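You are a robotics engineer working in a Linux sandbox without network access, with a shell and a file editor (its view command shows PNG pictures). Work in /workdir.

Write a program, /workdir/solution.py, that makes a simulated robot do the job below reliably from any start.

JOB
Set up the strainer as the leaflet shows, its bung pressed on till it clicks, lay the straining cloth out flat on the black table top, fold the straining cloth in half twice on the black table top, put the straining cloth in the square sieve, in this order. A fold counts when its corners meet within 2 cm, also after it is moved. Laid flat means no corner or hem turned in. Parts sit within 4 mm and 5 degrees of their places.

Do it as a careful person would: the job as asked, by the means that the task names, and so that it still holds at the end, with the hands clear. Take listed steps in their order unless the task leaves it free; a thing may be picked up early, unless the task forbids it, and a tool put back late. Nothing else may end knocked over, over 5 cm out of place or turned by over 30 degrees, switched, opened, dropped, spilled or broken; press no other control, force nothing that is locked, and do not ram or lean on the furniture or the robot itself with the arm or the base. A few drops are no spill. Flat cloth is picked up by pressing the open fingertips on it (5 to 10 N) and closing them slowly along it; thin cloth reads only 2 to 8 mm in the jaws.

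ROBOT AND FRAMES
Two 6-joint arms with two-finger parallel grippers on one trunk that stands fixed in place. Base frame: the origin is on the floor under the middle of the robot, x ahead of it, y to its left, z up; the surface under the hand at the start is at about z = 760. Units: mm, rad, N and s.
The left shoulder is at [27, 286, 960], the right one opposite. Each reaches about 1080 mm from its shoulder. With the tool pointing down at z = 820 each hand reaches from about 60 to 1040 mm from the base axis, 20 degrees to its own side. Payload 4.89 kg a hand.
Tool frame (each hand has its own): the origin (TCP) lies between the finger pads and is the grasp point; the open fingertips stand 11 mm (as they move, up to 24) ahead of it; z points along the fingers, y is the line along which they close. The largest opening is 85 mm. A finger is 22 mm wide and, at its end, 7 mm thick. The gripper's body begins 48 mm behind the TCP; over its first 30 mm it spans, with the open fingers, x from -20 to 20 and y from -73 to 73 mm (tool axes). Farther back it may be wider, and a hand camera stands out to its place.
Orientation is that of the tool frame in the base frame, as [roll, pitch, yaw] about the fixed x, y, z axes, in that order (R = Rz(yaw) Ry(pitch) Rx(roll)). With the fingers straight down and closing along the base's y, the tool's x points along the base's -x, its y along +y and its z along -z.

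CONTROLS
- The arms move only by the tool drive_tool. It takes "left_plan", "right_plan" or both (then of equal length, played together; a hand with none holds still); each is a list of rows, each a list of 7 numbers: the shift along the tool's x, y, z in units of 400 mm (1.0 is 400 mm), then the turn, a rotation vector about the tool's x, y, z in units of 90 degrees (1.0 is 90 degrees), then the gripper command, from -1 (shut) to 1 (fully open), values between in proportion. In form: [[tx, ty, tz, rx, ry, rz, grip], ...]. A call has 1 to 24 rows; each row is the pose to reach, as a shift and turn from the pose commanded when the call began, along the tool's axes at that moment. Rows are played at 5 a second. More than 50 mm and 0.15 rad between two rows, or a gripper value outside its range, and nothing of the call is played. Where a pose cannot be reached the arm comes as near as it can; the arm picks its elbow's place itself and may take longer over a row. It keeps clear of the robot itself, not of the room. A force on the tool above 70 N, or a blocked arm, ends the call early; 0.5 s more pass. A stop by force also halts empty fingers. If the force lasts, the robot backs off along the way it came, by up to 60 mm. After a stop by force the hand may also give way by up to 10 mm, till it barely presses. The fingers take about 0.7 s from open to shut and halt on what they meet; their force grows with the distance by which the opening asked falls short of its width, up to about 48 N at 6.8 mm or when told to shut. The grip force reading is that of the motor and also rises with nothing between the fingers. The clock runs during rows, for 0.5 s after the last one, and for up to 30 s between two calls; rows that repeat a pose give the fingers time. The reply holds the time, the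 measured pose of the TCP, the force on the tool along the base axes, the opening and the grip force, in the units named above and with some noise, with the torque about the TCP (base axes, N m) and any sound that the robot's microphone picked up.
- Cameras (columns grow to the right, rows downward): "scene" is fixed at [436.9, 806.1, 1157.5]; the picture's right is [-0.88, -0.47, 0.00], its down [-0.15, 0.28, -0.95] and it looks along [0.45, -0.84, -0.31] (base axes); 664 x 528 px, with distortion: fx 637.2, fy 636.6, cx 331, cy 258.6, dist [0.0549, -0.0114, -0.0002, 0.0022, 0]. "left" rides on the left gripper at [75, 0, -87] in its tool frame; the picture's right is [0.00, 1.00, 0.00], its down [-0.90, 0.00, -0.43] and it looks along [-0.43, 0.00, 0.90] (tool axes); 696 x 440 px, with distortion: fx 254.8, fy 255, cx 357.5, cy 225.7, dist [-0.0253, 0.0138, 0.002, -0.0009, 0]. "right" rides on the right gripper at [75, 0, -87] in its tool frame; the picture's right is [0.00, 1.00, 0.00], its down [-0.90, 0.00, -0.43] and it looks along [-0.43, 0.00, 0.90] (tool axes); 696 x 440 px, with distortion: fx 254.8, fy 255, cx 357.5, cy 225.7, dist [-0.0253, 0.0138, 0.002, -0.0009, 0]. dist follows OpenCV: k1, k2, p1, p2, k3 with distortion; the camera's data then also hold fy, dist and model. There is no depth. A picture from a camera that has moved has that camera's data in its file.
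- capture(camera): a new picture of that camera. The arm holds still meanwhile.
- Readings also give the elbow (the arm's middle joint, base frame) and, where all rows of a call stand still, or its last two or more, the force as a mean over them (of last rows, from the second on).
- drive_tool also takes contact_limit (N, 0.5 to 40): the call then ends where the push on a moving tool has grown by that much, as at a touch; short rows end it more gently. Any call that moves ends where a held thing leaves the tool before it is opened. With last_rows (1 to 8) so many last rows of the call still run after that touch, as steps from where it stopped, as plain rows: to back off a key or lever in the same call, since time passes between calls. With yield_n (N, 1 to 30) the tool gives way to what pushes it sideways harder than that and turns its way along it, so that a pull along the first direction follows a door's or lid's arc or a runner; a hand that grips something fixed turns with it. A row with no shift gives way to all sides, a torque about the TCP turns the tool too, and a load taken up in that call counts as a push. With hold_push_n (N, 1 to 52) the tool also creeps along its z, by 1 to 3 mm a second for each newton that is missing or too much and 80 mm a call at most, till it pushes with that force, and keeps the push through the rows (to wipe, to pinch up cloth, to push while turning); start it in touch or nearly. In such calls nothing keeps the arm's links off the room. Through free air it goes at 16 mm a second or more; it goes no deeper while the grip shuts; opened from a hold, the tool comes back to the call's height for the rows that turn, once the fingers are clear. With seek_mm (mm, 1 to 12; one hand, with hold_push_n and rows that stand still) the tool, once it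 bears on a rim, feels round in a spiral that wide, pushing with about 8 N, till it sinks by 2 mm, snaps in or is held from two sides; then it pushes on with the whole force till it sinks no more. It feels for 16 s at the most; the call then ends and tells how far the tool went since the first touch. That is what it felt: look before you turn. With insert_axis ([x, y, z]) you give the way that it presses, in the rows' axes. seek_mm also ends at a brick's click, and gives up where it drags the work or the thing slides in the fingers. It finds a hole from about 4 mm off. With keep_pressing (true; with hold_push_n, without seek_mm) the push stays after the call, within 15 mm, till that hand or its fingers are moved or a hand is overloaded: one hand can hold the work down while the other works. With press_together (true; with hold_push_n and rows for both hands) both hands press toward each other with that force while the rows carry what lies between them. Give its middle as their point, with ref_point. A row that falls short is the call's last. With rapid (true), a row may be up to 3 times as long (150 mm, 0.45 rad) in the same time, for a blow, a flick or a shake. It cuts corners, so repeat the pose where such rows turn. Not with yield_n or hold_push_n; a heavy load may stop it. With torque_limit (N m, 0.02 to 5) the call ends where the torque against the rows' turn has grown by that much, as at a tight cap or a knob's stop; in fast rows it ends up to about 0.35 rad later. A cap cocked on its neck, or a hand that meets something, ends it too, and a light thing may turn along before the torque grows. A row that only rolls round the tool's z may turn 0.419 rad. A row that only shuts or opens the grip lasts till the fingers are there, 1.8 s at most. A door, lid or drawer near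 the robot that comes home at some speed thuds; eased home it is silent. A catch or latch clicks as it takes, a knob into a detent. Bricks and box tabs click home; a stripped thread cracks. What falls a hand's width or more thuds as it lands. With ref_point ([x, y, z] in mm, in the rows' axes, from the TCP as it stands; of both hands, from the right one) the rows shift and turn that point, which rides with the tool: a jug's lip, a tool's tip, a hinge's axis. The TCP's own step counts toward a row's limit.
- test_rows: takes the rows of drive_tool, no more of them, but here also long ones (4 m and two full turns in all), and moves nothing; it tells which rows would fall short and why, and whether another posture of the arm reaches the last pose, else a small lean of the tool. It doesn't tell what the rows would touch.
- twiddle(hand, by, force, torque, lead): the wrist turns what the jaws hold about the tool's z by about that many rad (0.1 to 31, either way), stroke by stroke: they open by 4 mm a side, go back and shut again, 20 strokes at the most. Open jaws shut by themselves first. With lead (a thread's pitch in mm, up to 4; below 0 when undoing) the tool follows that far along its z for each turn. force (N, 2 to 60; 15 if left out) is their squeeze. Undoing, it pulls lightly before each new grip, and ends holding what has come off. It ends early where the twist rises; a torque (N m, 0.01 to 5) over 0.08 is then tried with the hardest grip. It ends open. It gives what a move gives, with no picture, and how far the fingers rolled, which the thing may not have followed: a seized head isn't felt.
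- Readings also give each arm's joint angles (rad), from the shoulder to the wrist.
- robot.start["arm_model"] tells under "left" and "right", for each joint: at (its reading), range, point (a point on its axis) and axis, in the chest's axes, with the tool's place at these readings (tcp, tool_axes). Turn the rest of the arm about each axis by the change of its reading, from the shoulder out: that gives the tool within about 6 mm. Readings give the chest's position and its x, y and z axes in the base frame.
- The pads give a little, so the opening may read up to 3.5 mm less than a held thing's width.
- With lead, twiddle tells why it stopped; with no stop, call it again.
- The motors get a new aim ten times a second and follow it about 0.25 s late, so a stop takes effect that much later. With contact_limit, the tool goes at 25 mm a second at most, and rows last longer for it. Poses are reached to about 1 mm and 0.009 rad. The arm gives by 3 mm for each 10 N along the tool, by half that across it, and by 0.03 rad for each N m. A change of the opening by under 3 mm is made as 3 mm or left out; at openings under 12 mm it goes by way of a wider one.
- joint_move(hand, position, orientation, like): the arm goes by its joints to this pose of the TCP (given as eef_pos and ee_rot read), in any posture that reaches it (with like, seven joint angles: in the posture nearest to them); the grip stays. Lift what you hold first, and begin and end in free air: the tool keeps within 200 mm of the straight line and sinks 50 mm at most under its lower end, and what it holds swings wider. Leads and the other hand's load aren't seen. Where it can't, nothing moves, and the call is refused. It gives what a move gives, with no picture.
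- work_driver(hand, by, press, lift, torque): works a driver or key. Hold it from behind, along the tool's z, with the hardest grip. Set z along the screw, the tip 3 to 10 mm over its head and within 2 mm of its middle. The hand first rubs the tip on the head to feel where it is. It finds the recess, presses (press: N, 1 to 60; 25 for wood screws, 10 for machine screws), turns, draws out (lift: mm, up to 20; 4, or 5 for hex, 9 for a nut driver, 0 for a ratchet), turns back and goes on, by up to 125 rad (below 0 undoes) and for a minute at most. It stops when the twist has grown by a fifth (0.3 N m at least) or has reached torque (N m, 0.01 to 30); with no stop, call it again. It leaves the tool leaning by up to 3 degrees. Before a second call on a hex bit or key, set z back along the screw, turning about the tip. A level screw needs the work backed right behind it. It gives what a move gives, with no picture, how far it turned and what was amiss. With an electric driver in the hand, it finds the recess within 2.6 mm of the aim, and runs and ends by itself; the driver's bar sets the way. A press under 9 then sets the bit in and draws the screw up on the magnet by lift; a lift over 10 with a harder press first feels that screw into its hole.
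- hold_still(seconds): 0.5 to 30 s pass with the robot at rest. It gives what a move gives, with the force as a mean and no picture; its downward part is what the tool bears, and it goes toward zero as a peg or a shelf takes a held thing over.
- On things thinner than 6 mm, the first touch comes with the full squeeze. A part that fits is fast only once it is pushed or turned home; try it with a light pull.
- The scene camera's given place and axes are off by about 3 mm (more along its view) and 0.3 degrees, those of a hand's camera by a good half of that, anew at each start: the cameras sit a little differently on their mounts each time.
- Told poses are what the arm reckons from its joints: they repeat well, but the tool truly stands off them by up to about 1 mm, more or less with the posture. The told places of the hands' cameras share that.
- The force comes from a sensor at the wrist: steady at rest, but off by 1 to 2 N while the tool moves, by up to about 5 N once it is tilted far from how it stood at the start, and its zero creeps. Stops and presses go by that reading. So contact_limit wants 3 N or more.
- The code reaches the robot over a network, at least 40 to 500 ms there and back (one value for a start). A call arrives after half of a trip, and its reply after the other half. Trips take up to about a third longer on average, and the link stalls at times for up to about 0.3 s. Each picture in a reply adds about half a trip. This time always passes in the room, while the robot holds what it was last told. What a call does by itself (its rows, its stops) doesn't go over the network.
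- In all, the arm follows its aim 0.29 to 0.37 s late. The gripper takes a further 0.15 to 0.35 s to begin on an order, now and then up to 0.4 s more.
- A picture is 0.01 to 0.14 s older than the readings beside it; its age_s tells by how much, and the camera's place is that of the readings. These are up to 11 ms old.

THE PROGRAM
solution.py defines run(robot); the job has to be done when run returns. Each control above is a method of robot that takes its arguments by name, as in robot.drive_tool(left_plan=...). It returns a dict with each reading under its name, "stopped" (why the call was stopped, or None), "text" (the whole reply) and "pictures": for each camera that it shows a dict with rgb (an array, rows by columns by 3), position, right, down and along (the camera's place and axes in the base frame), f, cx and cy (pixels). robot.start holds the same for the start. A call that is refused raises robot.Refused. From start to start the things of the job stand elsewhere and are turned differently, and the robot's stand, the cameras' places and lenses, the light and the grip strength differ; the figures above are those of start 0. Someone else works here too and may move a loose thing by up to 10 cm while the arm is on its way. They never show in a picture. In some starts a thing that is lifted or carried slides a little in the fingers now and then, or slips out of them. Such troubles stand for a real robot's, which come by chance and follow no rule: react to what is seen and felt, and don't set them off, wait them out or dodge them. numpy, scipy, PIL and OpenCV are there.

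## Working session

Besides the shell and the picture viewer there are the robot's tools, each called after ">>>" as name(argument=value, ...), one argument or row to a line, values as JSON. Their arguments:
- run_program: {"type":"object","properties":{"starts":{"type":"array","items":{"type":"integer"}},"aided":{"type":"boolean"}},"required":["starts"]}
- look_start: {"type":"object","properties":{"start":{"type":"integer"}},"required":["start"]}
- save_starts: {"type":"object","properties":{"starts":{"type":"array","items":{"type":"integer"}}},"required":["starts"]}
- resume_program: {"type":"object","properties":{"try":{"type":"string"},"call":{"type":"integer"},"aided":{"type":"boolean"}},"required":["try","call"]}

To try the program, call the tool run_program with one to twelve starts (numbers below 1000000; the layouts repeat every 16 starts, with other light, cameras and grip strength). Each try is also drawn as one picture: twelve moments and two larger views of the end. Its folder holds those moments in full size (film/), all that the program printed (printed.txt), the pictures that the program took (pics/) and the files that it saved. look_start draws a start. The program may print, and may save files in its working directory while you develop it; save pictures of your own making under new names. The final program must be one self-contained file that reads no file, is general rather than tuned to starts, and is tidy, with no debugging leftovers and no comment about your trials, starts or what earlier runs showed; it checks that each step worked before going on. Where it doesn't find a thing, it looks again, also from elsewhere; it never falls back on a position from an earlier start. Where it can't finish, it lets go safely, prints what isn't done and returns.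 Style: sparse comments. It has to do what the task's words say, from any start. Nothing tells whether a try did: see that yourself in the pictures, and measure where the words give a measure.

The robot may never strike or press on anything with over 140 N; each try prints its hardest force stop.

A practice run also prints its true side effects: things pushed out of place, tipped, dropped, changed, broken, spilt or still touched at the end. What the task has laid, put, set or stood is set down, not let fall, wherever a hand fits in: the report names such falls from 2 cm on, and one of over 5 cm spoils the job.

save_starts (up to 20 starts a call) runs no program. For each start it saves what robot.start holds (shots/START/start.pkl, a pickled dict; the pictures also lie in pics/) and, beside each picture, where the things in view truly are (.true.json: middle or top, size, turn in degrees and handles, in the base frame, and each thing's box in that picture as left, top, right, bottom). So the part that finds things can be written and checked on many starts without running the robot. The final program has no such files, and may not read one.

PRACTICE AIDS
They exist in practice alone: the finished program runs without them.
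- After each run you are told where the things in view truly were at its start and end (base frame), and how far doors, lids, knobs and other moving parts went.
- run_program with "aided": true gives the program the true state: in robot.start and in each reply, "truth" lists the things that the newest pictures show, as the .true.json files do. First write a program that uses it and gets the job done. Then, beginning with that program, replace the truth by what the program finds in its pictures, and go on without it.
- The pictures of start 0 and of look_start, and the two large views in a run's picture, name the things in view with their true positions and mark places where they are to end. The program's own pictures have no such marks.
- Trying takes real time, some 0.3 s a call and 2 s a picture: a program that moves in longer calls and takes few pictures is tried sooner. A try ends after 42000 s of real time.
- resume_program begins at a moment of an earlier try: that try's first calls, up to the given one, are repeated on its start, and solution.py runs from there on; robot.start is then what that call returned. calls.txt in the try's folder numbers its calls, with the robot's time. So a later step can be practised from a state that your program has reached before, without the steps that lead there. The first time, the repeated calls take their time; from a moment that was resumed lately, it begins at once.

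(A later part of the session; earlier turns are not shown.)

```bash
cd /workdir; cat dev/h_cloth.py
```

```text
# ---------------------------------------------------------------- the cloth

def on_tips(tip, R, opening=0.0):
    """The tool's position with the lowest edge of its fingertips at the height of tip, about that point."""
    return tip - R[:, 2] * tip_length(opening) + UP * (11 * abs(R[2, 0]) + (8 + opening / 2) * abs(R[2, 1]))


@dataclass
class Spot:
    """Where to pinch. The fingers close across the ridge, and the one on the side of still stays in place."""

    place: np.ndarray
    ridge: np.ndarray
    opening: float
    hem: np.ndarray = None
    still: np.ndarray = None
    cost: float = 0.0
    slant: np.ndarray = (0.0, 0.0, 0.0)


class Job(Strainer):
    """Spreads the cloth, folds it twice and lays it in the sieve."""

    def __init__(self, robot):
        super().__init__(robot)
        self.folds = self.setbacks = self.near_misses = 0
        self.smoothed, self.sure = 0.0, []
        self.spots, self.stills = {}, {}
        self.crease, self.near_sieve = np.zeros(3), False
        self.rng = np.random.default_rng(0)
        self.cloth = np.array([600.0, 50.0, TABLE])

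    # ------------------------------------------------------------ looking

    def outline_in(self, views):
        zones = [self.table.zone(v, ("board",)) for v in views]
        outline = Outline.find(views, zones, [cloth_mask(v, zone) for v, zone in zip(views, zones)], self.cloth)
        if outline is not None:
            self.cloth = at(outline.middle, TABLE)
            self.table.mark("cloth", outline.points, CLOTH_HEAP)
        return outline

    def see_cloth(self):
        """The cloth's outline from above, through both hands' cameras."""
        arms = self.arms
        for attempt in range(4):
            aim = self.cloth
            poses = {h: arms.eye_pose(h, aim + [0, s * 115, 0], 0.0, 440, 95) for h, s in zip(HANDS, (1, -1))}
            poses = {h: pose or arms.home(h) for h, pose in poses.items()}
            arms.move_all({h: arms.route(h, *pose, 85.0) for h, pose in poses.items()})
            _S["tag"] = "see"
            outline = self.outline_in([arms.look(h) for h in HANDS])
            if outline is None:
                self.cloth = np.array([600.0, 50.0, TABLE])
                self.outline_in(self.overview(self.rng.uniform(-40, 40)))
            elif not outline.cut.any() or norm(self.cloth - aim) < 30 or attempt == 3:
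                return outline
        raise Mishap("the cloth can't be seen on the table")

    # ------------------------------------------------------------ moves

    def ground(self, q):
        board = morph(self.table.things["board"][0], cv2.MORPH_DILATE, 8)
        return TABLE + RAIL_HEIGHT * float(self.table.grid.value(board, q)[0])

    def poses_over(self, hand, spot, heights):
        arms, points = self.arms, gripper_points(spot.opening)
        place = spot.place + UP * (self.ground(spot.place) - TABLE)
        for flip, lean in itertools.product((0, np.pi), (0, 0.15, 0.3, -0.15, -0.3)):
            R = turn(spot.slant) @ down(bearing(spot.ridge) + flip, lean)
            p = on_tips(place, R, spot.opening)
            if arms.slack(hand, p, R) > 0 and arms.clearance(p, R, points, heights) > -1:
                twist = abs(wrap(heading_of(R) - arms.azimuth(hand, p, R)))
                yield hand, p, R, spot, spot.cost + twist + 3 * abs(lean) + norm((p - arms.base[hand])[:2]) / 50

    def reach_for(self, *plans, hands=HANDS, within=()):
        """Brings the hands over the cloth by the first plan that works. A plan gives each hand some spots to choose from."""
        arms = self.arms
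        heights = self.table.heights(("cloth", "board", *within), 8)
        for plan in plans:
            options = [option for order in itertools.permutations(hands, len(plan)) for option in itertools.product(*(
                [pose for spot in spots for pose in self.poses_over(hand, spot, heights)] for hand, spots in zip(order, plan)))]
            costs = [sum(cost for *_, cost in option) + self.rng.normal() * self.setbacks for option in options]
            for option in (options[k] for k in np.argsort(costs)[:300]):
                poses = {hand: (p, R) for hand, p, R, *_ in option}
                if len(poses) == 1:
                    arms.give_way(OTHER[option[0][0]], option[0][1])
                if arms.gap({hand: (p + self.shift(spot, R, spot.opening), R) for hand, p, R, spot, _ in option}) < ARM_GAP:
                    continue
                ways = {hand: arms.route(hand, p + UP * 60, R, spot.opening) for hand, p, R, spot, _ in option}
                if arms.reaches({hand: way + [(poses[hand][0] + UP * 10,)] for hand, way in ways.items()}):
                    log("plan", [k for k, q in enumerate(plans) if q is plan], [(hand, spot.place[:2].round(), spot.cost) for hand, _, _, spot, _ in option])
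                    arms.move_all(ways)
                    self.spots = {hand: spot for hand, _, _, spot, _ in option}
                    self.stills = {hand: R.T @ self.shift(spot, R, 1) for hand, _, R, spot, _ in option}
                    return poses
        raise Mishap("no way to reach the cloth")

    @staticmethod
    def shift(spot, R, closed):
        """How the hand moves while the fingers close by so much."""
        return np.zeros(3) if spot.still is None else R[:, 1] * np.sign(R[:, 1] @ spot.still) * closed / 2

    def touch(self, poses):
        self.arms.move_all({h: [(p + UP * 14, R)] for h, (p, R) in poses.items()}, 25.0)
        self.arms.move_all({h: [(p - UP * 8, R)] for h, (p, R) in poses.items()}, 4.0, contact_limit=4)

    def press(self, openings, force):
        """Runs each hand's fingers through some openings while their tips bear on the cloth."""
        arms, paths = self.arms, {}
        for hand, steps in openings.items():
            p, R = arms.pos(hand), arms.rot(hand)
            closed = steps[0] - np.r_[steps[0], steps[:-1]]
            # Rows that don't move would each wait for the fingers.
            paths[hand] = [(p + R @ self.stills[hand] * closed[k] + R[:, 0] * 0.3 * (k % 2) * (k < len(steps) - 2), R, opening)
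                           for k, opening in enumerate(steps)]
        arms.play(paths, hold_push_n=force)

    def pinch(self, poses):
        arms = self.arms
        self.touch(poses)
        for _ in range(4):
            first = {h: min(self.spots[h].opening, round(arms.width(h) + 2)) for h in poses}
            closing = np.arange(max(first.values()) - 4, 12.5, -4)
            try:
                self.press({h: np.minimum([85] * 4 + list(closing) + [0] * 5, first[h] * (first[h] > 12)) for h in poses}, 7)
                arms.move_all({h: [(arms.pos(h) + UP * 10,)] for h in poses})
                break
            except Slipped:
                continue
        log("pinched", [(h, arms.width(h)) for h in poses])
        if not all(arms.holds(h) for h in poses):
            self.unpinch(poses)
            raise Mishap("the fingers didn't get hold of the cloth")

    def check_hold(self, hands):
        if not all(self.arms.holds(h) for h in hands):
            raise Slipped("the cloth isn't in the fingers")

    def unpinch(self, hands, force=4):
        """Sets a pinch down and opens it along the table, which takes its pleat out."""
        arms = self.arms
        widest = {h: max(self.spots[h].opening + 4, 44) for h in hands}
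        opening = np.arange(13, max(widest.values()), 4.0)
        with suppress(Slipped):
            arms.move_all({h: [(arms.pos(h) - UP * 25,)] for h in hands}, 4.0, contact_limit=4)
            self.press({h: np.minimum([0] * 3 + list(opening) + [85] * 3, widest[h]) for h in hands}, force)
        if min(arms.width(h) for h in hands) < 40:
            arms.play({h: [(arms.pos(h), arms.rot(h), widest[h])] * 3 for h in hands})
        arms.move_all({h: [(arms.pos(h) + UP * 70,)] for h in hands}, 15.0)

    def runway(self, size, lead_in, yaws, near=(520.0, 30.0)):
        """The middle of the best place for laying down a rectangle, and the direction in which to draw it there."""
        table, grid = self.table, self.table.grid
        free = table.room(("cloth",)).astype(np.float32)
        tall = table.heights(("cloth", "board"), 10) > TABLE
        unsafe = tall | ~table.top & (grid.xy[..., 0] > table.edge + 20)
        cost = 0.05 * np.linalg.norm(grid.xy - near, axis=2)
        half = norm(size) / 2 + max(lead_in, 50) + grid.step
        window = Grid((-half, -half), (half, half), grid.step)

        def share(mask, ahead, yaw, length, width):
            kernel = window.polygon(square(toward(yaw) * ahead, yaw, length, width))
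            return cv2.filter2D(mask.astype(np.float32), -1, kernel / kernel.sum())

        best = None
        for k, yaw in enumerate(yaws):
            body = window.polygon(square((0, 0), yaw, *size)).astype(np.uint8)
            score = np.minimum(cv2.erode(free, body), 45) - 600 * share(free == 0, 0, yaw, *size) - cost - 2 * k
            score -= 60 * share(unsafe, -(size[0] + lead_in) / 2, yaw, lead_in, size[1])
            score -= 200 * share(tall, size[0] / 2 - 20, yaw, 90, size[1] + 40)
            cell = np.unravel_index(np.argmax(score), grid.shape)
            if best is None or score[cell] > best[0]:
                best = score[cell], at(grid.place(cell), TABLE), toward(yaw)
        return best[1:]

    def apart(self, tips, uprights, lean=0.0):
        """Poses on these fingertips, leaning away from each other by so much."""
        poses = {}
        for hand in HANDS:
            R = turn(np.cross(UP, unit(at(tips[hand] - tips[OTHER[hand]], 0))) * lean) @ uprights[hand]
            poses[hand] = on_tips(tips[hand], R), R
        return poses

    def spaced(self, stages):
        """Waypoints through stages of (fingertips, rotations), with the least lean that keeps the arms apart."""
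        for lean in (0, 0.1, 0.2, 0.3, 0.4):
            poses = [self.apart(*stage, lean) for stage in stages]
            if min(self.arms.gap(pose) for pose in poses) > ARM_GAP:
                break
        return {hand: [pose[hand] for pose in poses] for hand in HANDS}

    def hang_pair(self, start, way, most):
        """Lifts the cloth to hang from both hands at start, taut and across the way. Returns their grips."""
        arms = self.arms
        span = norm(arms.tip("left") - arms.tip("right")) - 8
        middle = (arms.tip("left") + arms.tip("right")) / 2
        line = unit(at(arms.tip("left") - arms.tip("right"), 0))
        across = np.cross(UP, way) * np.sign(np.cross(UP, way)[1])
        swing = wrap(bearing(across) - bearing(line))
        swings = {}
        for h, s in zip(HANDS, (1, -1)):
            now, there = arms.azimuth(h, arms.pos(h), arms.rot(h)), arms.azimuth(h, start + s * across * 100, down())
            twist = wrap(heading_of(arms.rot(h)) - now) + wrap(now - there)
            swings[h] = np.clip(twist + swing + wrap(bearing(-s * line) - bearing(self.spots[h].hem)), -2.6, 2.6) - twist

        def stage(carried, lifted, turned, span):
            centre = at(middle + (start - middle) * carried, middle[2] + (start[2] - middle[2]) * lifted)
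            return ({h: centre + s * turn(UP * swing * turned) @ line * span / 2 for h, s in zip(HANDS, (1, -1))},
                    {h: down(heading_of(arms.rot(h)) + swings[h] * turned) for h in HANDS})

        early = np.interp(middle[0] - start[0], [100, 250], [0, 0.4])
        shares = (early, 0.6, 0), (0.5, 0.8, 0.25), (0.7, 1, 0.5), (0.85, 1, 0.75), (1, 1, 1)
        taut = stage(1, 1, 1, max(most, span + 20))
        ways = self.spaced([stage(*share, span) for share in shares] + [taut])
        arms.move_all({h: way[:-1] for h, way in ways.items()}, 20.0)
        self.check_hold(HANDS)
        arms.move_all({h: way[-1:] for h, way in ways.items()}, 3.0, contact_limit=3.5)
        span = norm(arms.tip("left") - arms.tip("right")) - 6
        log("span", span)
        peek(self, "hang")
        return {h: (s * across * span / 2, taut[1][h]) for h, s in zip(HANDS, (1, -1))}

    @staticmethod
    def swing(hang):
        """Stages (behind its end, height) of a lay that swings the cloth back first, so that no hem is tucked under."""
        back, top = 0.73 * hang + 98, 1.1 * hang + 21
        return [(0.46 * hang + 36, top), (back, top), (back, top), (back - 105, top - 85),
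                (0.45 * hang - 30, 0.75 * hang - 68), (0.15 * hang + 12, 0.2 * hang), (0, 5)]

    @staticmethod
    def over_edge(hang, edge):
        """Stages of a lay that draws the cloth in over the table's edge, which lies so far behind its end."""
        return [(edge - 170, hang + 26), (edge + 45, hang + 26), (edge + 45, hang - 80), (edge - 150, 95), (55, 42), (0, 5)]

    def lay(self, grips, stages, end, way, leans, rapid=True):
        """Lays the hanging cloth down, where the hands stay clear of things. leans: how far the fingers point back at first and at last."""
        arms = self.arms
        heights, points = self.table.heights(("cloth",), 6), gripper_points(46)
        leans = np.interp(range(len(stages)), [2, len(stages) - 1], leans)
        for scale, shift in itertools.product((1, 0.85, 0.7), (0, 15, -15, 30, -30, 50, -50)):
            place = end + np.cross(UP, way) * shift
            ways = self.spaced([({h: place - way * behind + UP * height + offset * scale for h, (offset, _) in grips.items()},
                                 {h: turn(np.cross(UP, way) * lean) @ R for h, (_, R) in grips.items()})
                                for (behind, height), lean in zip(stages, leans)])
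            if min(arms.clearance(p, R, points, heights) for poses in ways.values() for p, R in poses) > 0:
                break
        else:
            raise Mishap("no room to lay the cloth down")
        log("lay", place[:2].round(), way[:2], scale, shift)
        arms.move_all({hand: way[:1] for hand, way in ways.items()}, 20.0)
        arms.rest(1.0)
        self.check_hold(HANDS)
        if rapid:
            arms.play(arms.rows({hand: way[1:-1] for hand, way in ways.items()}, 149.0, 0.44), rapid=True)
        else:
            arms.move_all({hand: way[1:-1] for hand, way in ways.items()}, 16.0)
        arms.move_all({hand: way[-1:] for hand, way in ways.items()}, 12.0)
        self.check_hold(HANDS)
        return place

    def draw_out(self, hand):
        """Draws the cloth out long from one hand, which brings a corner out at its far end."""
        arms = self.arms
        arms.move(OTHER[hand], at(arms.pos(OTHER[hand]), max(arms.pos(OTHER[hand])[2], TABLE + 150)), opening=50.0)
        arms.park(OTHER[hand])
        side = 1 if hand == "left" else -1
        self.cloth, way = self.runway((440, 200), 110, side * np.radians([120, 140, 100, 160, 80, 60]))
        end, path = self.cloth + way * 170, []
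        for behind, height, lean in ((490, 430, 0.8), (360, 350, 0.8), (32, 26, 0), (0, 6, 0)):
            R = turn(np.cross(UP, way) * lean) @ down(bearing(-way))
            path.append((on_tips(end - way * behind + UP * height, R), R))
< truncated 55 characters >][0]) / 3, max(arms.pos(hand)[2], TABLE + 280)), step=25.0)
        arms.move_all({hand: path[:1]}, 25.0)
        self.check_hold([hand])
        arms.move_all({hand: path[1:]}, 18.0)
        self.unpinch([hand])

    def put_cloth_down(self):
        arms = self.arms
        hands = [h for h in HANDS if arms.holds(h)]
        if len(hands) == 1:
            self.draw_out(hands[0])
        elif hands:
            middle = (arms.tip("left") + arms.tip("right")) / 2
            offsets = {h: at(arms.tip(h) - middle, 0) for h in hands}
            self.cloth = self.runway(2 * np.abs(offsets["left"][:2]) + 160, 10, [0.0], middle[:2])[0]
            arms.move_all({h: [(at(arms.pos(h) + self.cloth - middle, arms.pos(h)[2]),),
                               (on_tips(self.cloth + offsets[h] + UP * 20, arms.rot(h)),)] for h in hands}, 20.0)
            self.unpinch(hands)

    def recover(self):
        if self.sieve is not None:
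            self.setbacks += 1
            try:
                self.arms.rest()
                self.put_cloth_down()
            except Mishap as mishap:
                print("while setting the cloth down:", mishap)
        super().recover()

    # ------------------------------------------------------------ spreading

    def corner_spots(self, corner, held):
        """Pinches at a corner with their ridge along one of its hems, where the cloth folds most readily."""
        hem, side = corner.hems[held], corner.hems[1 - held]
        deep = np.interp(corner.quality, [0.1, 0.4], [5, 0]) + min(self.setbacks, 2) * 3
        tip = at(corner.tip, TABLE)
        return [Spot(tip + hem * (25 + deep) + side * (14 + deep), side, 36 + deep, hem, hem),
                Spot(tip + hem * (20 + deep) + side * (25 + deep), hem, 38 + deep, hem, cost=4)]

    def hem_spots(self, corner, hem):
        """Pinches at a corner and near the end of a stretch of the outline that begins there."""
        middle, d = fit_line(hem[-22:-4])
        side = np.array([-d[1], d[0]]) * np.sign(cross(hem[12] - hem[0], corner.inward))
        first = at(corner.tip, TABLE) + corner.inward * 30
        second = at(middle + d * max(0, 150 - norm(middle - corner.tip)) + side * 22, TABLE)
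        line = unit(second - first)
        return [[Spot(first, line, 38, line)], [Spot(second, -line, 38, -line)]]

    def lay_sheet(self, inward):
        """Lays out what both hands have pinched, drawing it toward the robot or away from it."""
        yaws = np.pi * inward + np.radians([0, 8, -8, 16, -16, 25, -25])
        near = (520.0 if inward else self.table.edge + 230, 30.0)
        centre, way = self.runway((CLOTH_SIDE, CLOTH_SIDE), 80 if inward else 150, yaws, near)
        end, hang = centre + way * (CLOTH_SIDE / 2 - 14), CLOTH_SIDE - 18

        def stages(hang):
            return self.swing(hang) if inward else self.over_edge(hang, (end[0] - self.table.edge) / way[0])

        behind, height = stages(hang)[0]
        grips = self.hang_pair(end - way * behind + UP * height, way, 420)
        span = 2 * norm(grips["left"][0])
        end = self.lay(grips, stages(hang + np.clip(0.4 * (205 - span), 0, 50)), end, way, (0.3 if inward else 0.5, 0), inward)
        self.cloth = centre
        self.sure = [end + unit(offset) * 150 for offset, _ in grips.values() if 200 < span < 275]
        self.unpinch(HANDS)

    def smooth(self, corners):
        """Strokes opposite corners apart with the fingertips."""
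        arms = self.arms
        for a, b in ((corners[0], corners[2]), (corners[1], corners[3])):
            d = at(unit(b - a), 0)
            pull = np.clip((CLOTH_SIDE * np.sqrt(2) - norm(b - a)) / 2 + 4, 6, 18)
            poses = self.reach_for([[Spot(at(q, TABLE) + e * 32, d, 0.0)] for q, e in ((a, d), (b, -d))])
            self.touch(poses)
            outward = {h: unit(at(arms.pos(h) - arms.pos(OTHER[h]), 0)) for h in HANDS}
            arms.play({h: [(arms.pos(h) + outward[h] * x, arms.rot(h), 0.0) for x in np.r_[0, 0, np.arange(0, pull + 1, 3)]]
                       for h in HANDS}, hold_push_n=4)
            arms.move_all({h: [(arms.pos(h) + UP * 50,)] for h in HANDS}, 15.0)

    def spread(self, outline):
        """One round of work on a cloth that isn't flat yet."""
        corners, blunt, _ = outline.quad()
        shortest = side_lengths(corners).min()
        if shortest > max(272, self.smoothed + 4) and outline.area > 0.86 * CLOTH_SIDE ** 2 and blunt.max() < 13:
            self.smoothed = shortest
            log("ACT smooth")
            return self.smooth(corners)
        found = outline.corners()
        if not found:
            raise Mishap("no corner of the cloth shows")
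        for c in found:
            c.quality *= np.exp(self.rng.normal() * 0.15 * (1 + 3 * self.setbacks))
            c.quality *= 1 + any(norm(c.tip - q[:2]) < 45 for q in self.sure)
        self.smoothed, self.sure = 0.0, []

        def pair_merit(pair):
            a, b = pair
            arc, sag = outline.between(a, b)
            merit = np.interp(norm(a.tip - b.tip), [120, 220, 325, 350], [0, 1, 1, 0]) * np.interp(sag, [14, 60], [1, 0.3])
            return merit * np.interp(arc, [180, 275, 298, 335, 380], [0.2, 0.35, 1, 1, 0.4]) * (a.quality + 0.06) * (b.quality + 0.06)

        pair = max(itertools.combinations(found, 2), key=pair_merit, default=None)
        corner, hem = max(((c, outline.hem(c, s)) for c in found for s in (1, -1)),
                          key=lambda o: o[0].quality * min(norm(o[1][-1] - o[0].tip), 240))
        log("corners", [(c.tip.astype(int).tolist(), round(c.quality, 2)) for c in found], pair and pair_merit(pair), norm(hem[-1] - corner.tip))
        plans = []
        if pair is not None and pair_merit(pair) > 0.03:
            plans.append([self.corner_spots(a, int(outline.steps(a, b) < 0)) for a, b in (pair, pair[::-1])])
        if corner.quality > 0.15 and norm(hem[-1] - corner.tip) > 110 + 25 * self.setbacks:
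            plans.append(self.hem_spots(corner, hem))
        log("ACT", "pair" if pair is not None and pair_merit(pair) > 0.03 else "hem" if plans else "bulge", len(plans))
        corner = max(found, key=lambda c: (c.quality + 0.02) * norm(c.tip - outline.middle))
        plans += [self.hem_spots(corner, outline.to_bulge(corner, self.rng)) for _ in range(3)]
        plans.append([[Spot(at(c.tip, TABLE) + c.inward * 30, c.inward, 40, cost=-5 * c.quality) for c in found]])
        poses = self.reach_for(*plans)
        self.pinch(poses)
        if len(poses) == 1:
            return self.draw_out(*poses)
        # Drawn toward the side on which its held hem lies, the cloth keeps the same face up.
        left, right = (self.spots[h].place[:2] for h in HANDS)
        self.lay_sheet(bool(cross(left - right, (left + right) / 2 - outline.points.mean(0)) > 0))

    # ------------------------------------------------------------ folding

    def fold(self, corners, k, opening):
        """Pinches the middles of sides k and k + 2, lifts the cloth so that it hangs doubled, and lays it down."""
        arms = self.arms
        a, b = ((corners[i] + corners[(i + 1) % 4]) / 2 for i in (k, k + 2))
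        d = at(unit(b - a), 0)
        self.pinch(self.reach_for([[Spot(at(q, TABLE) + e * 22, e, opening, e)] for q, e in ((a, d), (b, -d))]))
        centre, way = self.runway((CLOTH_SIDE / 2 + 60, norm(b - a)), 60, np.pi + np.radians([0, 10, -10, 20, -20]), (500.0, 60.0))
        end = centre + way * (CLOTH_SIDE / 4 - 30)
        stages = self.swing(CLOTH_SIDE / 2 - opening / 3)
        grips = self.hang_pair(end - way * stages[0][0] + UP * stages[0][1], way, norm(b - a) - 20)
        end = self.lay(grips, stages, end, way, (0.1, 0.7))
        arms.play({h: [(arms.pos(h), arms.rot(h), x) for x in (14, 26, 26)] for h in HANDS})
        arms.move_all({h: [(arms.pos(h) + way * 30 + UP * 10,), (arms.pos(h) + way * 40 + UP * 80,)] for h in HANDS}, 12.0)
        self.cloth, self.crease = end - way * CLOTH_SIDE / 4, way

    # ------------------------------------------------------------ into the sieve

    def sieve_floor(self):
        return self.sieve[:3] - UP * (SIEVE_HEIGHT - SIEVE_WALL)

    def check_sieve(self):
        """Follows a shift of the whole strainer, and seats the sieve anew if it has been unseated."""
        before, pose = self.sieve, self.measure_sieve("left", self.sieve)
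        if abs(pose[2] - before[2]) < 4 and norm(pose[4:6]) < 0.03:
            self.sieve = pose
            self.set_pan(self.pan + np.r_[pose[:2] - before[:2], wrap(pose[3] - before[3], np.pi / 2)])
        else:
            self.sieve, self.sighting = None, pose
            self.persist("the sieve", self.fit_sieve_step, 8)

    def scoop(self, place, inward):
        """A fresh fold stands a little off the table. A slanted finger slides under it, and the jaws shut on its faces."""
        arms = self.arms
        ridge = np.cross(inward, UP)
        poses = self.reach_for(*([[Spot(place - inward * 6, ridge, 26, slant=ridge * slant)]] for slant in (0.9, 0.75, 0.6)), hands=["left"])
        self.touch(poses)
        arms.move("left", arms.pos("left") + UP * 0.8 + inward * (30 + 3 * self.setbacks), step=4.0)
        arms.play({"left": [(arms.pos("left") + inward * k / 2, arms.rot("left"), w) for k, w in enumerate((20, 14, 0, 0, 0))]})
        log("pinched", arms.width("left"))
        self.check_hold(["left"])

    def way_into_sieve(self, heading):
        """A direction, near the heading, and poses that draw the hanging cloth in over the rim so that it trails out flat."""
        arms, options = self.arms, []
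        heights = self.table.heights(("cloth", "sieve", "pan", "walls"), 25)
        points = np.vstack([gripper_points(30), box_corners((-80, 0, 80), (-20, 20), (165,))])
        stages = [(-135, 205, 0), (-135, 144, 0), (-60, 132, 0), (20, 74, 0), (52, 27, 0.15), (60, 11, 0.2)]
        for way in (toward(self.sieve[3] + k * np.pi / 2) for k in range(4)):
            swing, path = wrap(bearing(way) - heading), []
            for along, height, slant in stages:
                R = turn(np.cross(UP, way) * slant) @ down(heading_of(arms.rot("left")) + swing)
                path.append((on_tips(self.sieve_floor() + way * along + UP * height, R), R))
            slack = min(arms.slack("left", *pose) for pose in path)
            clear = min(arms.clearance(*pose, points, heights) for pose in path[:2])
            options.append((min(slack, 50) + min(clear, 0) - 10 * abs(swing), way, path))
        return max(options, key=lambda option: option[0])[1:]

    def put_in_sieve(self, corners):
        arms = self.arms
        k = max(range(4), key=lambda k: (corners[k - 1] + corners[k]) @ self.crease[:2])
        along = at(unit(corners[k] - corners[k - 1]), 0)
        inward = np.cross(UP, along)
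        arms.park("right")
        self.scoop(at((corners[k - 1] + corners[k]) / 2, TABLE) + along * (0, 10, -10)[self.setbacks % 3], inward)
        peek(self, "scooped")
        self.near_sieve = True
        way, path = self.way_into_sieve(bearing(-inward))
        upright = down(heading_of(arms.rot("left")))
        arms.move("left", on_tips(arms.tip("left") + inward * 100 + UP * 175, upright), upright, step=12.0)
        peek(self, "lifted")
        arms.move_all({"left": [(at(arms.pos("left"), path[0][0][2]),), path[0]]}, 22.0)
        arms.rest(1.0)
        self.check_hold(["left"])
        arms.move_all({"left": path[1:]}, 10.0)
        self.check_hold(["left"])
        arms.play({"left": [(arms.pos("left") + way * 7, arms.rot("left"), 14.0)] * 3})
        arms.move("left", arms.pos("left") + UP * 80, step=8.0)

    def outline_in_sieve(self):
        """The outline of whatever cloth shows within the sieve's rim, or None."""
        _S["tag"] = "sieve"
        view = self.arms.inspect("left", self.sieve[:3], bearing(self.sieve[:3] - self.arms.base["left"]), 290, 75)
        rim = np.c_[square(self.sieve, self.sieve[3], SIEVE_SIDE - 4), np.full(4, self.sieve[2])]
        zone = cv2.fillConvexPoly(np.zeros_like(view.clear), view.project(rim).astype(np.int32), 1) > 0
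        pale = morph((view.tint(1) < 0.1) & (view.grey > 0.4 * np.percentile(view.grey[zone], 95)), cv2.MORPH_OPEN, 2)
        return Outline.find([view], [zone], [pale], self.sieve, self.sieve_floor()[2] + 6)

    def take_from_sieve(self, outline):
        offset = (outline.points.mean(0) - self.sieve[:2]) @ turn(UP * self.sieve[3])[:2, :2]
        spot = self.sieve_floor() + turn(UP * self.sieve[3]) @ at(np.clip(offset, -50, 50), 0)
        self.pinch(self.reach_for([[Spot(spot, toward(self.sieve[3]), 56)]], hands=["left"], within=("sieve", "pan", "walls")))
        self.arms.move("left", self.arms.pos("left") + UP * 330, step=20.0)
        self.put_cloth_down()

    def cloth_step(self):
        if self.near_sieve:
            outline = self.outline_in_sieve()
            if outline is not None:
                size = np.array(cv2.minAreaRect(outline.points.astype(np.float32))[1])
                log("in sieve", size, outline.area / (CLOTH_SIDE / 2) ** 2, outline.cut.mean(), outline.quad()[1:])
                if self.folds == 2 and not outline.cut.any() and np.abs(size / CLOTH_SIDE - 0.5).max() < 0.06:
                    return True
                self.folds = 0
                self.take_from_sieve(outline)
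            self.near_sieve = False
        outline = self.see_cloth()
        corners, blunt, stray = outline.quad()
        sides = side_lengths(corners)
        log("quad", corners.round().tolist(), sides.round(), blunt.round(), round(stray, 1), round(outline.area / CLOTH_SIDE ** 2, 3), outline.cut.mean())
        neat = blunt.max() < min(7 + self.near_misses, 9.5) and stray < 11 and not outline.cut.any()
        full = sides.min() > CLOTH_SIDE - min(9 + 2 * self.near_misses, 14) and outline.area > 0.96 * CLOTH_SIDE ** 2
        self.near_misses += sides.min() > CLOTH_SIDE - 18 and not (neat and full)
        long = int(sides[1] + sides[3] > sides[0] + sides[2])
        if neat and full:
            log("ACT fold 1")
            along = np.abs(np.diff(corners, axis=0)[:2, 0])
            self.fold(corners, int(along[1] > along[0]), 38)
            self.folds = 1
        elif neat and self.folds == 1 and np.abs(np.roll(sides, long) / CLOTH_SIDE - [1, 0.5, 1, 0.5]).max() < 0.045:
            log("ACT fold 2")
            self.fold(corners, long, 42)
            self.folds = 2
            self.check_sieve()
        elif self.folds == 2 and self.setbacks < 4 and np.abs(sides / CLOTH_SIDE - 0.5).max() < 0.07:
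            log("ACT transfer")
            self.put_in_sieve(corners)
        else:
            self.folds = 0
            self.spread(outline)
        self.setbacks = 0
        return False

    def do_cloth(self):
        if "cloth" in self.table.things:
            self.cloth = at(self.table.grid.xy[self.table.things["cloth"][0]].mean(0), TABLE)
        self.persist("the cloth", self.cloth_step, CLOTH_ROUNDS)
```

```bash
cd /workdir; cat dev/g_outline.py dev/y_run.py dev/z_dev.py dev/t.py; cat dev/lg dev/show
```

```text
# ---------------------------------------------------------------- the cloth in pictures

def fit_line(points):
    """A point on the line through points, and its direction from the first to the last."""
    middle = points.mean(0)
    d = np.linalg.svd(points - middle, full_matrices=False)[2][0]
    return middle, d * np.sign(d @ (points[-1] - points[0]))


def cross(a, b):
    return a[..., 0] * b[..., 1] - a[..., 1] * b[..., 0]


def crossing(a, b):
    return a[0] + a[1] * cross(b[0] - a[0], b[1]) / (cross(a[1], b[1]) or 1e-9)


class Corner:
    """A point of the outline where it turns sharply, and how much it looks like one of the cloth's own corners."""

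    def __init__(self, outline, index):
        self.index = index
        runs = [outline.stretch(index, index + s * 160) for s in (1, -1)]
        lines = [fit_line(run[3:20]) for run in runs]
        self.tip, self.blunt = outline.points[index], norm(crossing(*lines) - outline.points[index])
        if self.blunt < 12:
            self.tip = (self.tip + crossing(*lines)) / 2
        self.angle = np.degrees(np.arccos(np.clip(lines[0][1] @ lines[1][1], -1, 1)))
        self.hems = [at(d, 0) for _, d in lines]
        self.inward = unit(sum(self.hems))
        self.straight = []
        for run, (middle, d) in zip(runs, lines):
            off = np.abs(cross(run - middle, d)) - 0.08 * np.linalg.norm(run - self.tip, axis=1)
            self.straight.append(outline.SPACING * (3 + np.argmax(np.r_[off[3:] > 1.5, True])))
        inside = self.tip + np.array([a * lines[0][1] + b * lines[1][1]
                                      for a in range(6, 50, 3) for b in range(6, 56 - a, 3)])
        inside = np.c_[inside, np.full(len(inside), TABLE + 2)]
        levels = [np.log(v.sample(v.grey, inside) + 10) for v in outline.views if v.sees(inside).all()]
        self.rough = np.mean([level.std() for level in levels]) if levels else 0.1
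        self.quality = np.exp(-0.5 * ((self.angle - 90) / 16) ** 2 - max(self.blunt - 3, 0) / 8 - self.rough / 0.15)
        self.quality *= np.clip(min(self.straight) / 70, 0.4, 1)


class Outline:
    """The cloth's outline on a level, as evenly spaced points, anticlockwise."""

    SPACING = 2.0

    def __init__(self, views, grid, blob, unknown):
        self.views = views
        contour = max(cv2.findContours(blob.astype(np.uint8), cv2.RETR_EXTERNAL, cv2.CHAIN_APPROX_NONE)[0], key=len)
        points = ndimage.gaussian_filter1d(grid.place(contour[:, 0, ::-1]), 1.0, axis=0, mode="wrap")
        self.area = cross(points, np.roll(points, -1, 0)).sum() / 2
        points, self.area = points[::int(np.sign(self.area))], abs(self.area)
        way = np.r_[0, np.cumsum(np.linalg.norm(np.diff(points, axis=0), axis=1))]
        self.points = np.stack([np.interp(np.arange(0, way[-1], self.SPACING), way, c) for c in points.T], 1)
        self.cut = grid.value(morph(unknown, cv2.MORPH_DILATE, 3), self.points, True)
        self.middle = (self.points.min(0) + self.points.max(0)) / 2

    @classmethod
    def find(cls, views, zones, masks, near, z=TABLE + 2):
        grid = Grid(near[:2] - 450, near[:2] + 450, 1.25)
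        plane = grid.plane(z)
        seen = np.array([v.sample((zone & (v.clear > 0)).astype(np.uint8) * 255, plane) > 250 for v, zone in zip(views, zones)])
        hit = np.array([v.sample(mask.astype(np.uint8) * 255, plane) > 127 for v, mask in zip(views, masks)])
        found = blobs(morph((hit | ~seen).all(0) & seen.any(0), cv2.MORPH_OPEN, 1), 4000 / grid.step ** 2)
        return cls(views, grid, found[0], ~seen.any(0)) if found else None

    def stretch(self, first, last):
        return self.points[np.arange(first, last, 1 if last > first else -1) % len(self.points)]

    def corners(self):
        ahead, behind = (np.roll(self.points, s * 12, 0) - self.points for s in (-1, 1))
        inner = np.arctan2(cross(ahead, behind), (ahead * behind).sum(1)) % (2 * np.pi)
        sharpest = (inner == ndimage.minimum_filter1d(inner, 21, mode="wrap")) & (inner < np.radians(145))
        return [Corner(self, i) for i in np.flatnonzero(sharpest & ~ndimage.maximum_filter1d(self.cut, 15, mode="wrap"))]

    def hem(self, corner, sense):
        """The outline from a corner on, for as long as it runs without a kink."""
        run = self.stretch(corner.index, corner.index + sense * 165)
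        heading = np.unwrap(np.arctan2(*(run[8:] - run[:-8]).T[::-1]))
        kink = np.abs(heading[8:] - heading[:-8]) > 0.5
        kink |= np.abs(heading[8:] - heading[4]) > 0.8
        kink[:6] = False
        return run[:10 + np.argmax(np.r_[kink, True])]

    def to_bulge(self, corner, rng):
        """The outline from a corner to a place that stands well out to one side of it."""
        offsets = self.points - corner.tip
        score = np.abs(cross(offsets, unit(offsets.mean(0)))) + 25 * np.sign(cross(offsets, offsets.mean(0))) * rng.normal()
        score -= np.maximum(np.abs(np.linalg.norm(offsets, axis=1) - rng.uniform(170, 250)) - 30, 0)
        count = int(wrap(np.argmax(score) - corner.index, len(self.points)))
        return self.stretch(corner.index, corner.index + np.sign(count) * max(abs(count) + 13, 40))

    def steps(self, a, b):
        return int(wrap(b.index - a.index, len(self.points)))

    def between(self, a, b):
        """The outline's length between two corners, the shorter way round, and how far it strays from straight."""
        run = self.stretch(a.index, a.index + self.steps(a, b))
        return len(run) * self.SPACING, np.abs(cross(run - a.tip, unit(b.tip - a.tip))).max()

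    def quad(self):
        """The four corners of the best quadrilateral, how far the outline misses each, and its worst stray."""
        box = cv2.boxPoints(cv2.minAreaRect(self.points.astype(np.float32)))
        box = box[np.argsort([bearing(c - box.mean(0)) for c in box])]
        ends = [int(np.argmax(self.points @ (unit(c - box[k - 1]) + unit(c - box[(k + 1) % 4])))) for k, c in enumerate(box)]
        sides = [self.stretch(a, a + max((b - a) % len(self.points), 12)) for a, b in zip(ends, np.roll(ends, -1))]
        lines = [[fit_line(part) for part in (side[4:][:len(side) // 3 + 2], side[:-4][-len(side) // 3 - 2:])] for side in sides]
        corners = np.array([crossing(lines[k - 1][1], lines[k][0]) for k in range(4)])
        blunt = np.array([np.linalg.norm(self.points - c, axis=1).min() for c in corners])
        stray = max(np.abs(cross(side - corners[k], unit(corners[(k + 1) % 4] - corners[k]))).max() for k, side in enumerate(sides))
        return corners, blunt, stray


def side_lengths(corners):
    return np.linalg.norm(np.roll(corners, -1, 0) - corners, axis=1)


def run(robot):
    job = Job(robot)
    steps = [("press the bung on", job.do_bung), ("seat the bars", job.do_bars), ("seat the sieve", job.do_sieve),
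             ("spread the cloth, fold it twice and put it in the sieve", job.do_cloth)]
    try:
        while steps:
            steps[0][1]()
            del steps[0]
    except GiveUp as trouble:
        print(f"Stopped: {trouble}. Not done: {'; '.join(name for name, _ in steps)}.")
        job.recover()
    else:
        print("The job is done.")


import pickle, builtins, traceback, time, os, re
np.set_printoptions(precision=2, suppress=True, linewidth=200, legacy="1.25")
_S = {"t": 0.0, "n": 0, "meta": [], "calls": 0}
_m = re.search(r"start(\d+)", os.getcwd())
START = int(_m.group(1)) if _m else -1

def print(*a, **k):
    with open("log.txt", "a") as f:
        builtins.print(f"[{_S['calls']} {_S['t']:.0f}s p{_S['n']}]", *a, file=f)

log = print

class Spy:
    def __init__(self, robot):
        self._r, self.start, self.Refused = robot, robot.start, robot.Refused
        self.truth = robot.start.get("truth")
        if "arm_model" not in self.start or "left_eef_pos" not in self.start:
            self.start = dict(self.hold_still(seconds=0.5))
            self.start["arm_model"] = {"left": {"point": [[60, 420, 0]]}, "right": {"point": [[60, -420, 0]]}}
    def __getattr__(self, name):
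        f = getattr(self._r, name)
        def call(**k):
            r = f(**k)
            _S["calls"] += 1
            _S["t"] = r.get("time", _S["t"])
            if name == "capture":
                self.truth = r.get("truth"); self.pic = r["pictures"][k["camera"]]
            extra = [l for l in r["text"].split("\n") if not l.startswith(("left_", "right_", "chest", "time", "taken")) and "as much as was" not in l and "joints allow" not in l and "every row" not in l]
            if extra: print("   >>", " | ".join(extra)[:130 if name == "test_rows" else 300])
            return r
        return call

_look = Arms.look
def _look2(self, camera):
    v = _look(self, camera)
    _S["n"] += 1
    pic = {k: x for k, x in self.robot.pic.items() if k != "rgb"}
    _S["meta"].append(dict(pic=pic, cam=camera, opening=self.width(camera) if camera in HANDS else None, mount=self.mount.get(camera),
                           truth=self.robot.truth, call=_S["calls"], tag=_S.pop("tag", None), now={k: x for k, x in self.now.items() if k not in ("pictures", "text", "truth", "arm_model")}))
    pickle.dump(_S["meta"], open("meta.pkl", "wb"))
    v.truth = self.robot.truth
    for t in v.truth or []:
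        if t["name"] == "straining cloth" and _S.get("cloth"):
            K = np.array(t["own_corners"])
            print("   truth", K.astype(int).tolist(), t["top_z"], t["lies_open"], np.linalg.norm(K - np.roll(K, -1, 0), axis=1).astype(int))
    return v
Arms.look = _look2

def peek(job, tag=None):
    _S["tag"] = tag
    v = job.arms.look("scene")
    t = [t for t in v.truth or [] if t["name"] == "straining cloth"]
    return np.array(t[0]["own_corners"]) if t else None

_recover = Bench.recover
def _recover2(self):
    _S["mishaps"] = _S.get("mishaps", 0) + 1
    if _S["mishaps"] > _S.get("cap", 8): raise RuntimeError("dev cap")
    _recover(self)
Bench.recover = _recover2

_do_cloth = Job.do_cloth
def _do_cloth2(job):
    _S["cloth"] = True; _S["mishaps"] = 0; print("ASSEMBLED")
    pickle.dump(dict(table=job.table.__dict__ | {"grid": None}, pan=job.pan, sieve=job.sieve, mount=job.arms.mount), open("state.pkl", "wb"))
    _do_cloth(job)
Job.do_cloth = _do_cloth2
main = run

def run(robot):
    try:
        main(Spy(robot))
    except BaseException:
        print(traceback.format_exc())
        builtins.print(traceback.format_exc().splitlines()[-1])

import sys,glob,json,pickle,time
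sys.path.insert(0,'/workdir/dev')
for _f in sorted(glob.glob('/workdir/dev/[a-y]_*.py')): exec(compile(open(_f).read(),_f,'exec'))
from mont import mont
_S={}
np.set_printoptions(precision=2,suppress=True,linewidth=200)
def load(f,mount=None,opening=85):
    d=pickle.load(open(f,'rb'))
    pic,r=d[0],d[1]
    if len(d)>2:
        opening=d[2]
        if mount is None: mount=d[3]
    v=View(pic,None if pic['rgb'].shape[0]==528 else opening,mount);v.reply=r
    return v
def things(r,name): return [t for t in r['truth'] if t['name']==name and 'centre' in t]
def bgr(v): return v.rgb[...,::-1].copy()
def dots(im,px,col=(0,0,255),r=1):
    for p in np.atleast_2d(px):
        if np.isfinite(p).all(): cv2.circle(im,(int(p[0]*16),int(p[1]*16)),r*16,col,-1,cv2.LINE_AA,4)
    return im
class Run:
    def __init__(s,d):
        s.d=d if '/' in d else glob.glob(f'/workdir/runs/{d}')[0]
        s.meta=pickle.load(open(s.d+'/meta.pkl','rb'));s.files=sorted(glob.glob(s.d+'/pics/*.png'),key=lambda f:int(f.split('/')[-1].split('_')[0]))[-len(s.meta):]
    def __len__(s): return len(s.meta)
    def __getitem__(s,n):
        n=n-1 if n>0 else n
        m=s.meta[n];pic=dict(m['pic']);pic['rgb']=cv2.imread(s.files[n])[...,::-1]
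        v=View(pic,m['opening'],m['mount']);v.meta=m;v.truth=m['truth'];return v
    def show(s,ns,out='/workdir/tmp/a.png',cols=3,scale=.7):
        ims=[]
        for n in ns:
            im=cv2.imread(s.files[n-1 if n>0 else n]);cv2.putText(im,f'p{n}',(5,22),0,.8,(0,255,255),2);ims.append(im)
        mont(ims,out,cols,scale)
def topview(v,c,half=230,step=1.6,z=762):
    g=Grid((c[0]-half,c[1]-half),(c[0]+half,c[1]+half),step)
    im=np.ascontiguousarray(v.sample(v.rgb,g.plane(z))[::-1,::-1,::-1])
    to=lambda xy:(np.array(g.shape)-1-g.cell(xy))[...,::-1]
    return im,to
def sheet(pattern,tags,out='/workdir/tmp/a.png',cols=6,half=230,step=1.8,centre=None):
    ims=[]
    runs=sorted(glob.glob('/workdir/runs/'+pattern),key=lambda d:(d.split('/')[-1][:3],int(d.split('start')[-1])))
    for tag in tags:
        for d in runs:
            r=Run(d)
            for n,m in enumerate(r.meta):
                if m.get('tag')==tag:
                    v=r[n+1];t=[t for t in (v.truth or []) if t['name']=='straining cloth']
                    if m['cam']=='scene':
                        c=v.project(np.array(t[0]['centre'])).astype(int);s=int(half/step)
                        im=cv2.getRectSubPix(bgr(v),(2*s,2*s),(float(c[0]),float(c[1])))
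                    else:
                        im,to=topview(v,t[0]['centre'] if t else centre,half,step)
                        for i,k in enumerate(t[0]['own_corners'] if t else []):
                            p=to(v.on_plane(v.project(np.array(k)),762));dots(im,p,(0,0,255),2);cv2.putText(im,str(i),(int(p[0])+3,int(p[1])-3),0,.45,(255,0,0),1)
                    cv2.putText(im,f"{d.split('start')[-1]} {tag} p{n+1}",(3,14),0,.45,(0,255,255),1);ims.append(im)
    mont(ims,out,cols,1)
def table_of(r):
    views=[r[n] for n in range(1,5)]
    b=Bench.__new__(Bench);b.table=Table();t=b.table
    pan=search_pan(views);t.find_top(views);t.find_board(views);t.find_leaflet(views);b.set_pan(pan);t.trim_top()
    return t
def cloth_truth(v):
    t=[t for t in (v.truth or []) if t['name']=='straining cloth']
    return t[0] if t else None
def story(d,out='/workdir/tmp/a.png',cols=6,step=2.2,first=1,half=250,ret=False):
    r=Run(d);ims=[];last=None
    for n,m in enumerate(r.meta):
        if n+1<first or not m.get('tag'): continue
        v=r[n+1];t=cloth_truth(v)
        if t is None: continue
        im,to=topview(v,t['centre'],half,step)
        for i,k in enumerate(t['own_corners']):
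            p=to(v.on_plane(v.project(np.array(k)),762));dots(im,p,(0,0,255),2);cv2.putText(im,str(i),(int(p[0])+3,int(p[1])-3),0,.45,(255,0,0),1)
        cv2.putText(im,f"{d.split('start')[-1]} {m['tag']} p{n+1} {t['lies_open']}",(3,14),0,.45,(0,255,255),1);ims.append(im)
    if ret: return ims
    mont(ims,out,cols,1)
def stories(run,starts,cols=9,step=2.6,half=220,out='/workdir/tmp/a.png'):
    ims=[]
    for s in starts:
        r=Run(f'{run}_start{s}');a=[];last=None
        for n,m in enumerate(r.meta):
            if m.get('tag') not in ('see','sieve'): continue
            v=r[n+1];t=cloth_truth(v)
            if t is None: continue
            K=np.array(t['own_corners'])
            if last is not None and np.abs(K-last).max()<4: continue
            last=K
            im,to=topview(v,t['centre'],half,step)
            for i,k in enumerate(K):
                p=to(v.on_plane(v.project(k),762));dots(im,p,(0,0,255),2);cv2.putText(im,str(i),(int(p[0])+3,int(p[1])-3),0,.4,(255,0,0),1)
            cv2.putText(im,f"{s} p{n+2} {t['lies_open']}",(3,12),0,.4,(0,255,255),1);a.append(im)
        if a: ims+=a+[np.zeros_like(a[0])]*((-len(a))%cols)
    mont(ims,out,cols,1)
import os
def fake_job(d):
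    """A Job with the table of a run, and a robot that only records."""
    r=Run(d);st=pickle.load(open(r.d+'/state.pkl','rb')) if os.path.exists(r.d+'/state.pkl') else None
    class Rb:
        class Refused(Exception): pass
        start=dict(r.meta[-1]['now'],arm_model={"left": {"point": [[60, 420, 0]]}, "right": {"point": [[60, -420, 0]]}})
        def test_rows(s,**k): return {'text':''}
    job=Job(Rb())
    if st:
        job.table.__dict__.update(st['table']|{'grid':job.table.grid});job.pan,job.sieve=st['pan'],st['sieve'];job.table.edge=job.table.grid.xy[job.table.top][:,0].min()-4
    return r,job
def flats(runs,lo=0.9,hi=2):
    for d in runs:
        r,job=fake_job(d)
        if job.sieve is None: continue
        for n,m in enumerate(r.meta):
            if m.get('tag')=='see' and m['cam']=='left' and n+1<len(r):
                t=cloth_truth(r[n+1])
                if t and lo<t['lies_open']<hi:
                    job.cloth=at(t['centre'],TABLE);o=job.outline_in([r[n+1],r[n+2]])
                    if o: yield d,n+1,r,job,o,t
def crops(d,ns=None,size=240,out='/workdir/tmp/a.png',cols=4,px=340):
    r=Run(d);ims=[]
    for n in ns or range(1,len(r)+1):
        v=r[n];t=cloth_truth(v)
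        if t is None: continue
        c=v.project(np.array(t['centre']))
        im=cv2.resize(cv2.getRectSubPix(bgr(v),(size,size),(float(c[0]),float(c[1]))),(px,px),interpolation=cv2.INTER_CUBIC);cv2.putText(im,f"p{n} {v.meta.get('tag')}",(3,14),0,.5,(0,255,255),1);ims.append(im)
    mont(ims,out,cols,1)
def tipcrops(d,ns,size=130,px=260,cols=5,out='/workdir/tmp/a.png'):
    r=Run(d);ims=[]
    for n in ns:
        v=r[n];t=cloth_truth(v);K=np.array(t['own_corners']);c=v.project(K.mean(0))
        im=cv2.resize(cv2.getRectSubPix(bgr(v),(size,size),(float(c[0]),float(c[1]))),(px,px),interpolation=cv2.INTER_CUBIC)
        for i,k in enumerate(K):
            p=(v.project(k)-c)*px/size+px/2;dots(im,p,(0,0,255),2);cv2.putText(im,str(i),(int(p[0])+3,int(p[1])-3),0,.4,(255,0,0),1)
        cv2.putText(im,f"p{n} {v.meta.get('tag')}",(3,14),0,.5,(0,255,255),1);ims.append(im)
    mont(ims,out,cols,1)
log=print
#!/bin/bash
# lg run starts... : cloth part of the logs
r=$1; shift
for s in "$@"; do echo == $s; grep -v "would fall\|stops so far\|^ \|Traceback\|^$" /workdir/runs/${r}_start$s/log.txt | awk '/quad/{f=1} f' | grep -v "truth\|corners\|>> " | sed -e 's/quad \[\[.*\]\] /Q /' -e 's/ [0-9]*s p/ p/' -e "s/[(),']//g" | cut -c1-${W:-150}; done
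#!/bin/bash
# show [size] [first]: log and crops of the last run
cd /workdir; d=$(ls runs | tail -1); echo $d; grep -v truth runs/$d/log.txt | cut -c1-200; dev/py <<F
crops('$d',range(${2:-3},len(Run('$d'))+1),size=${1:-240},cols=5,px=280)
F
```

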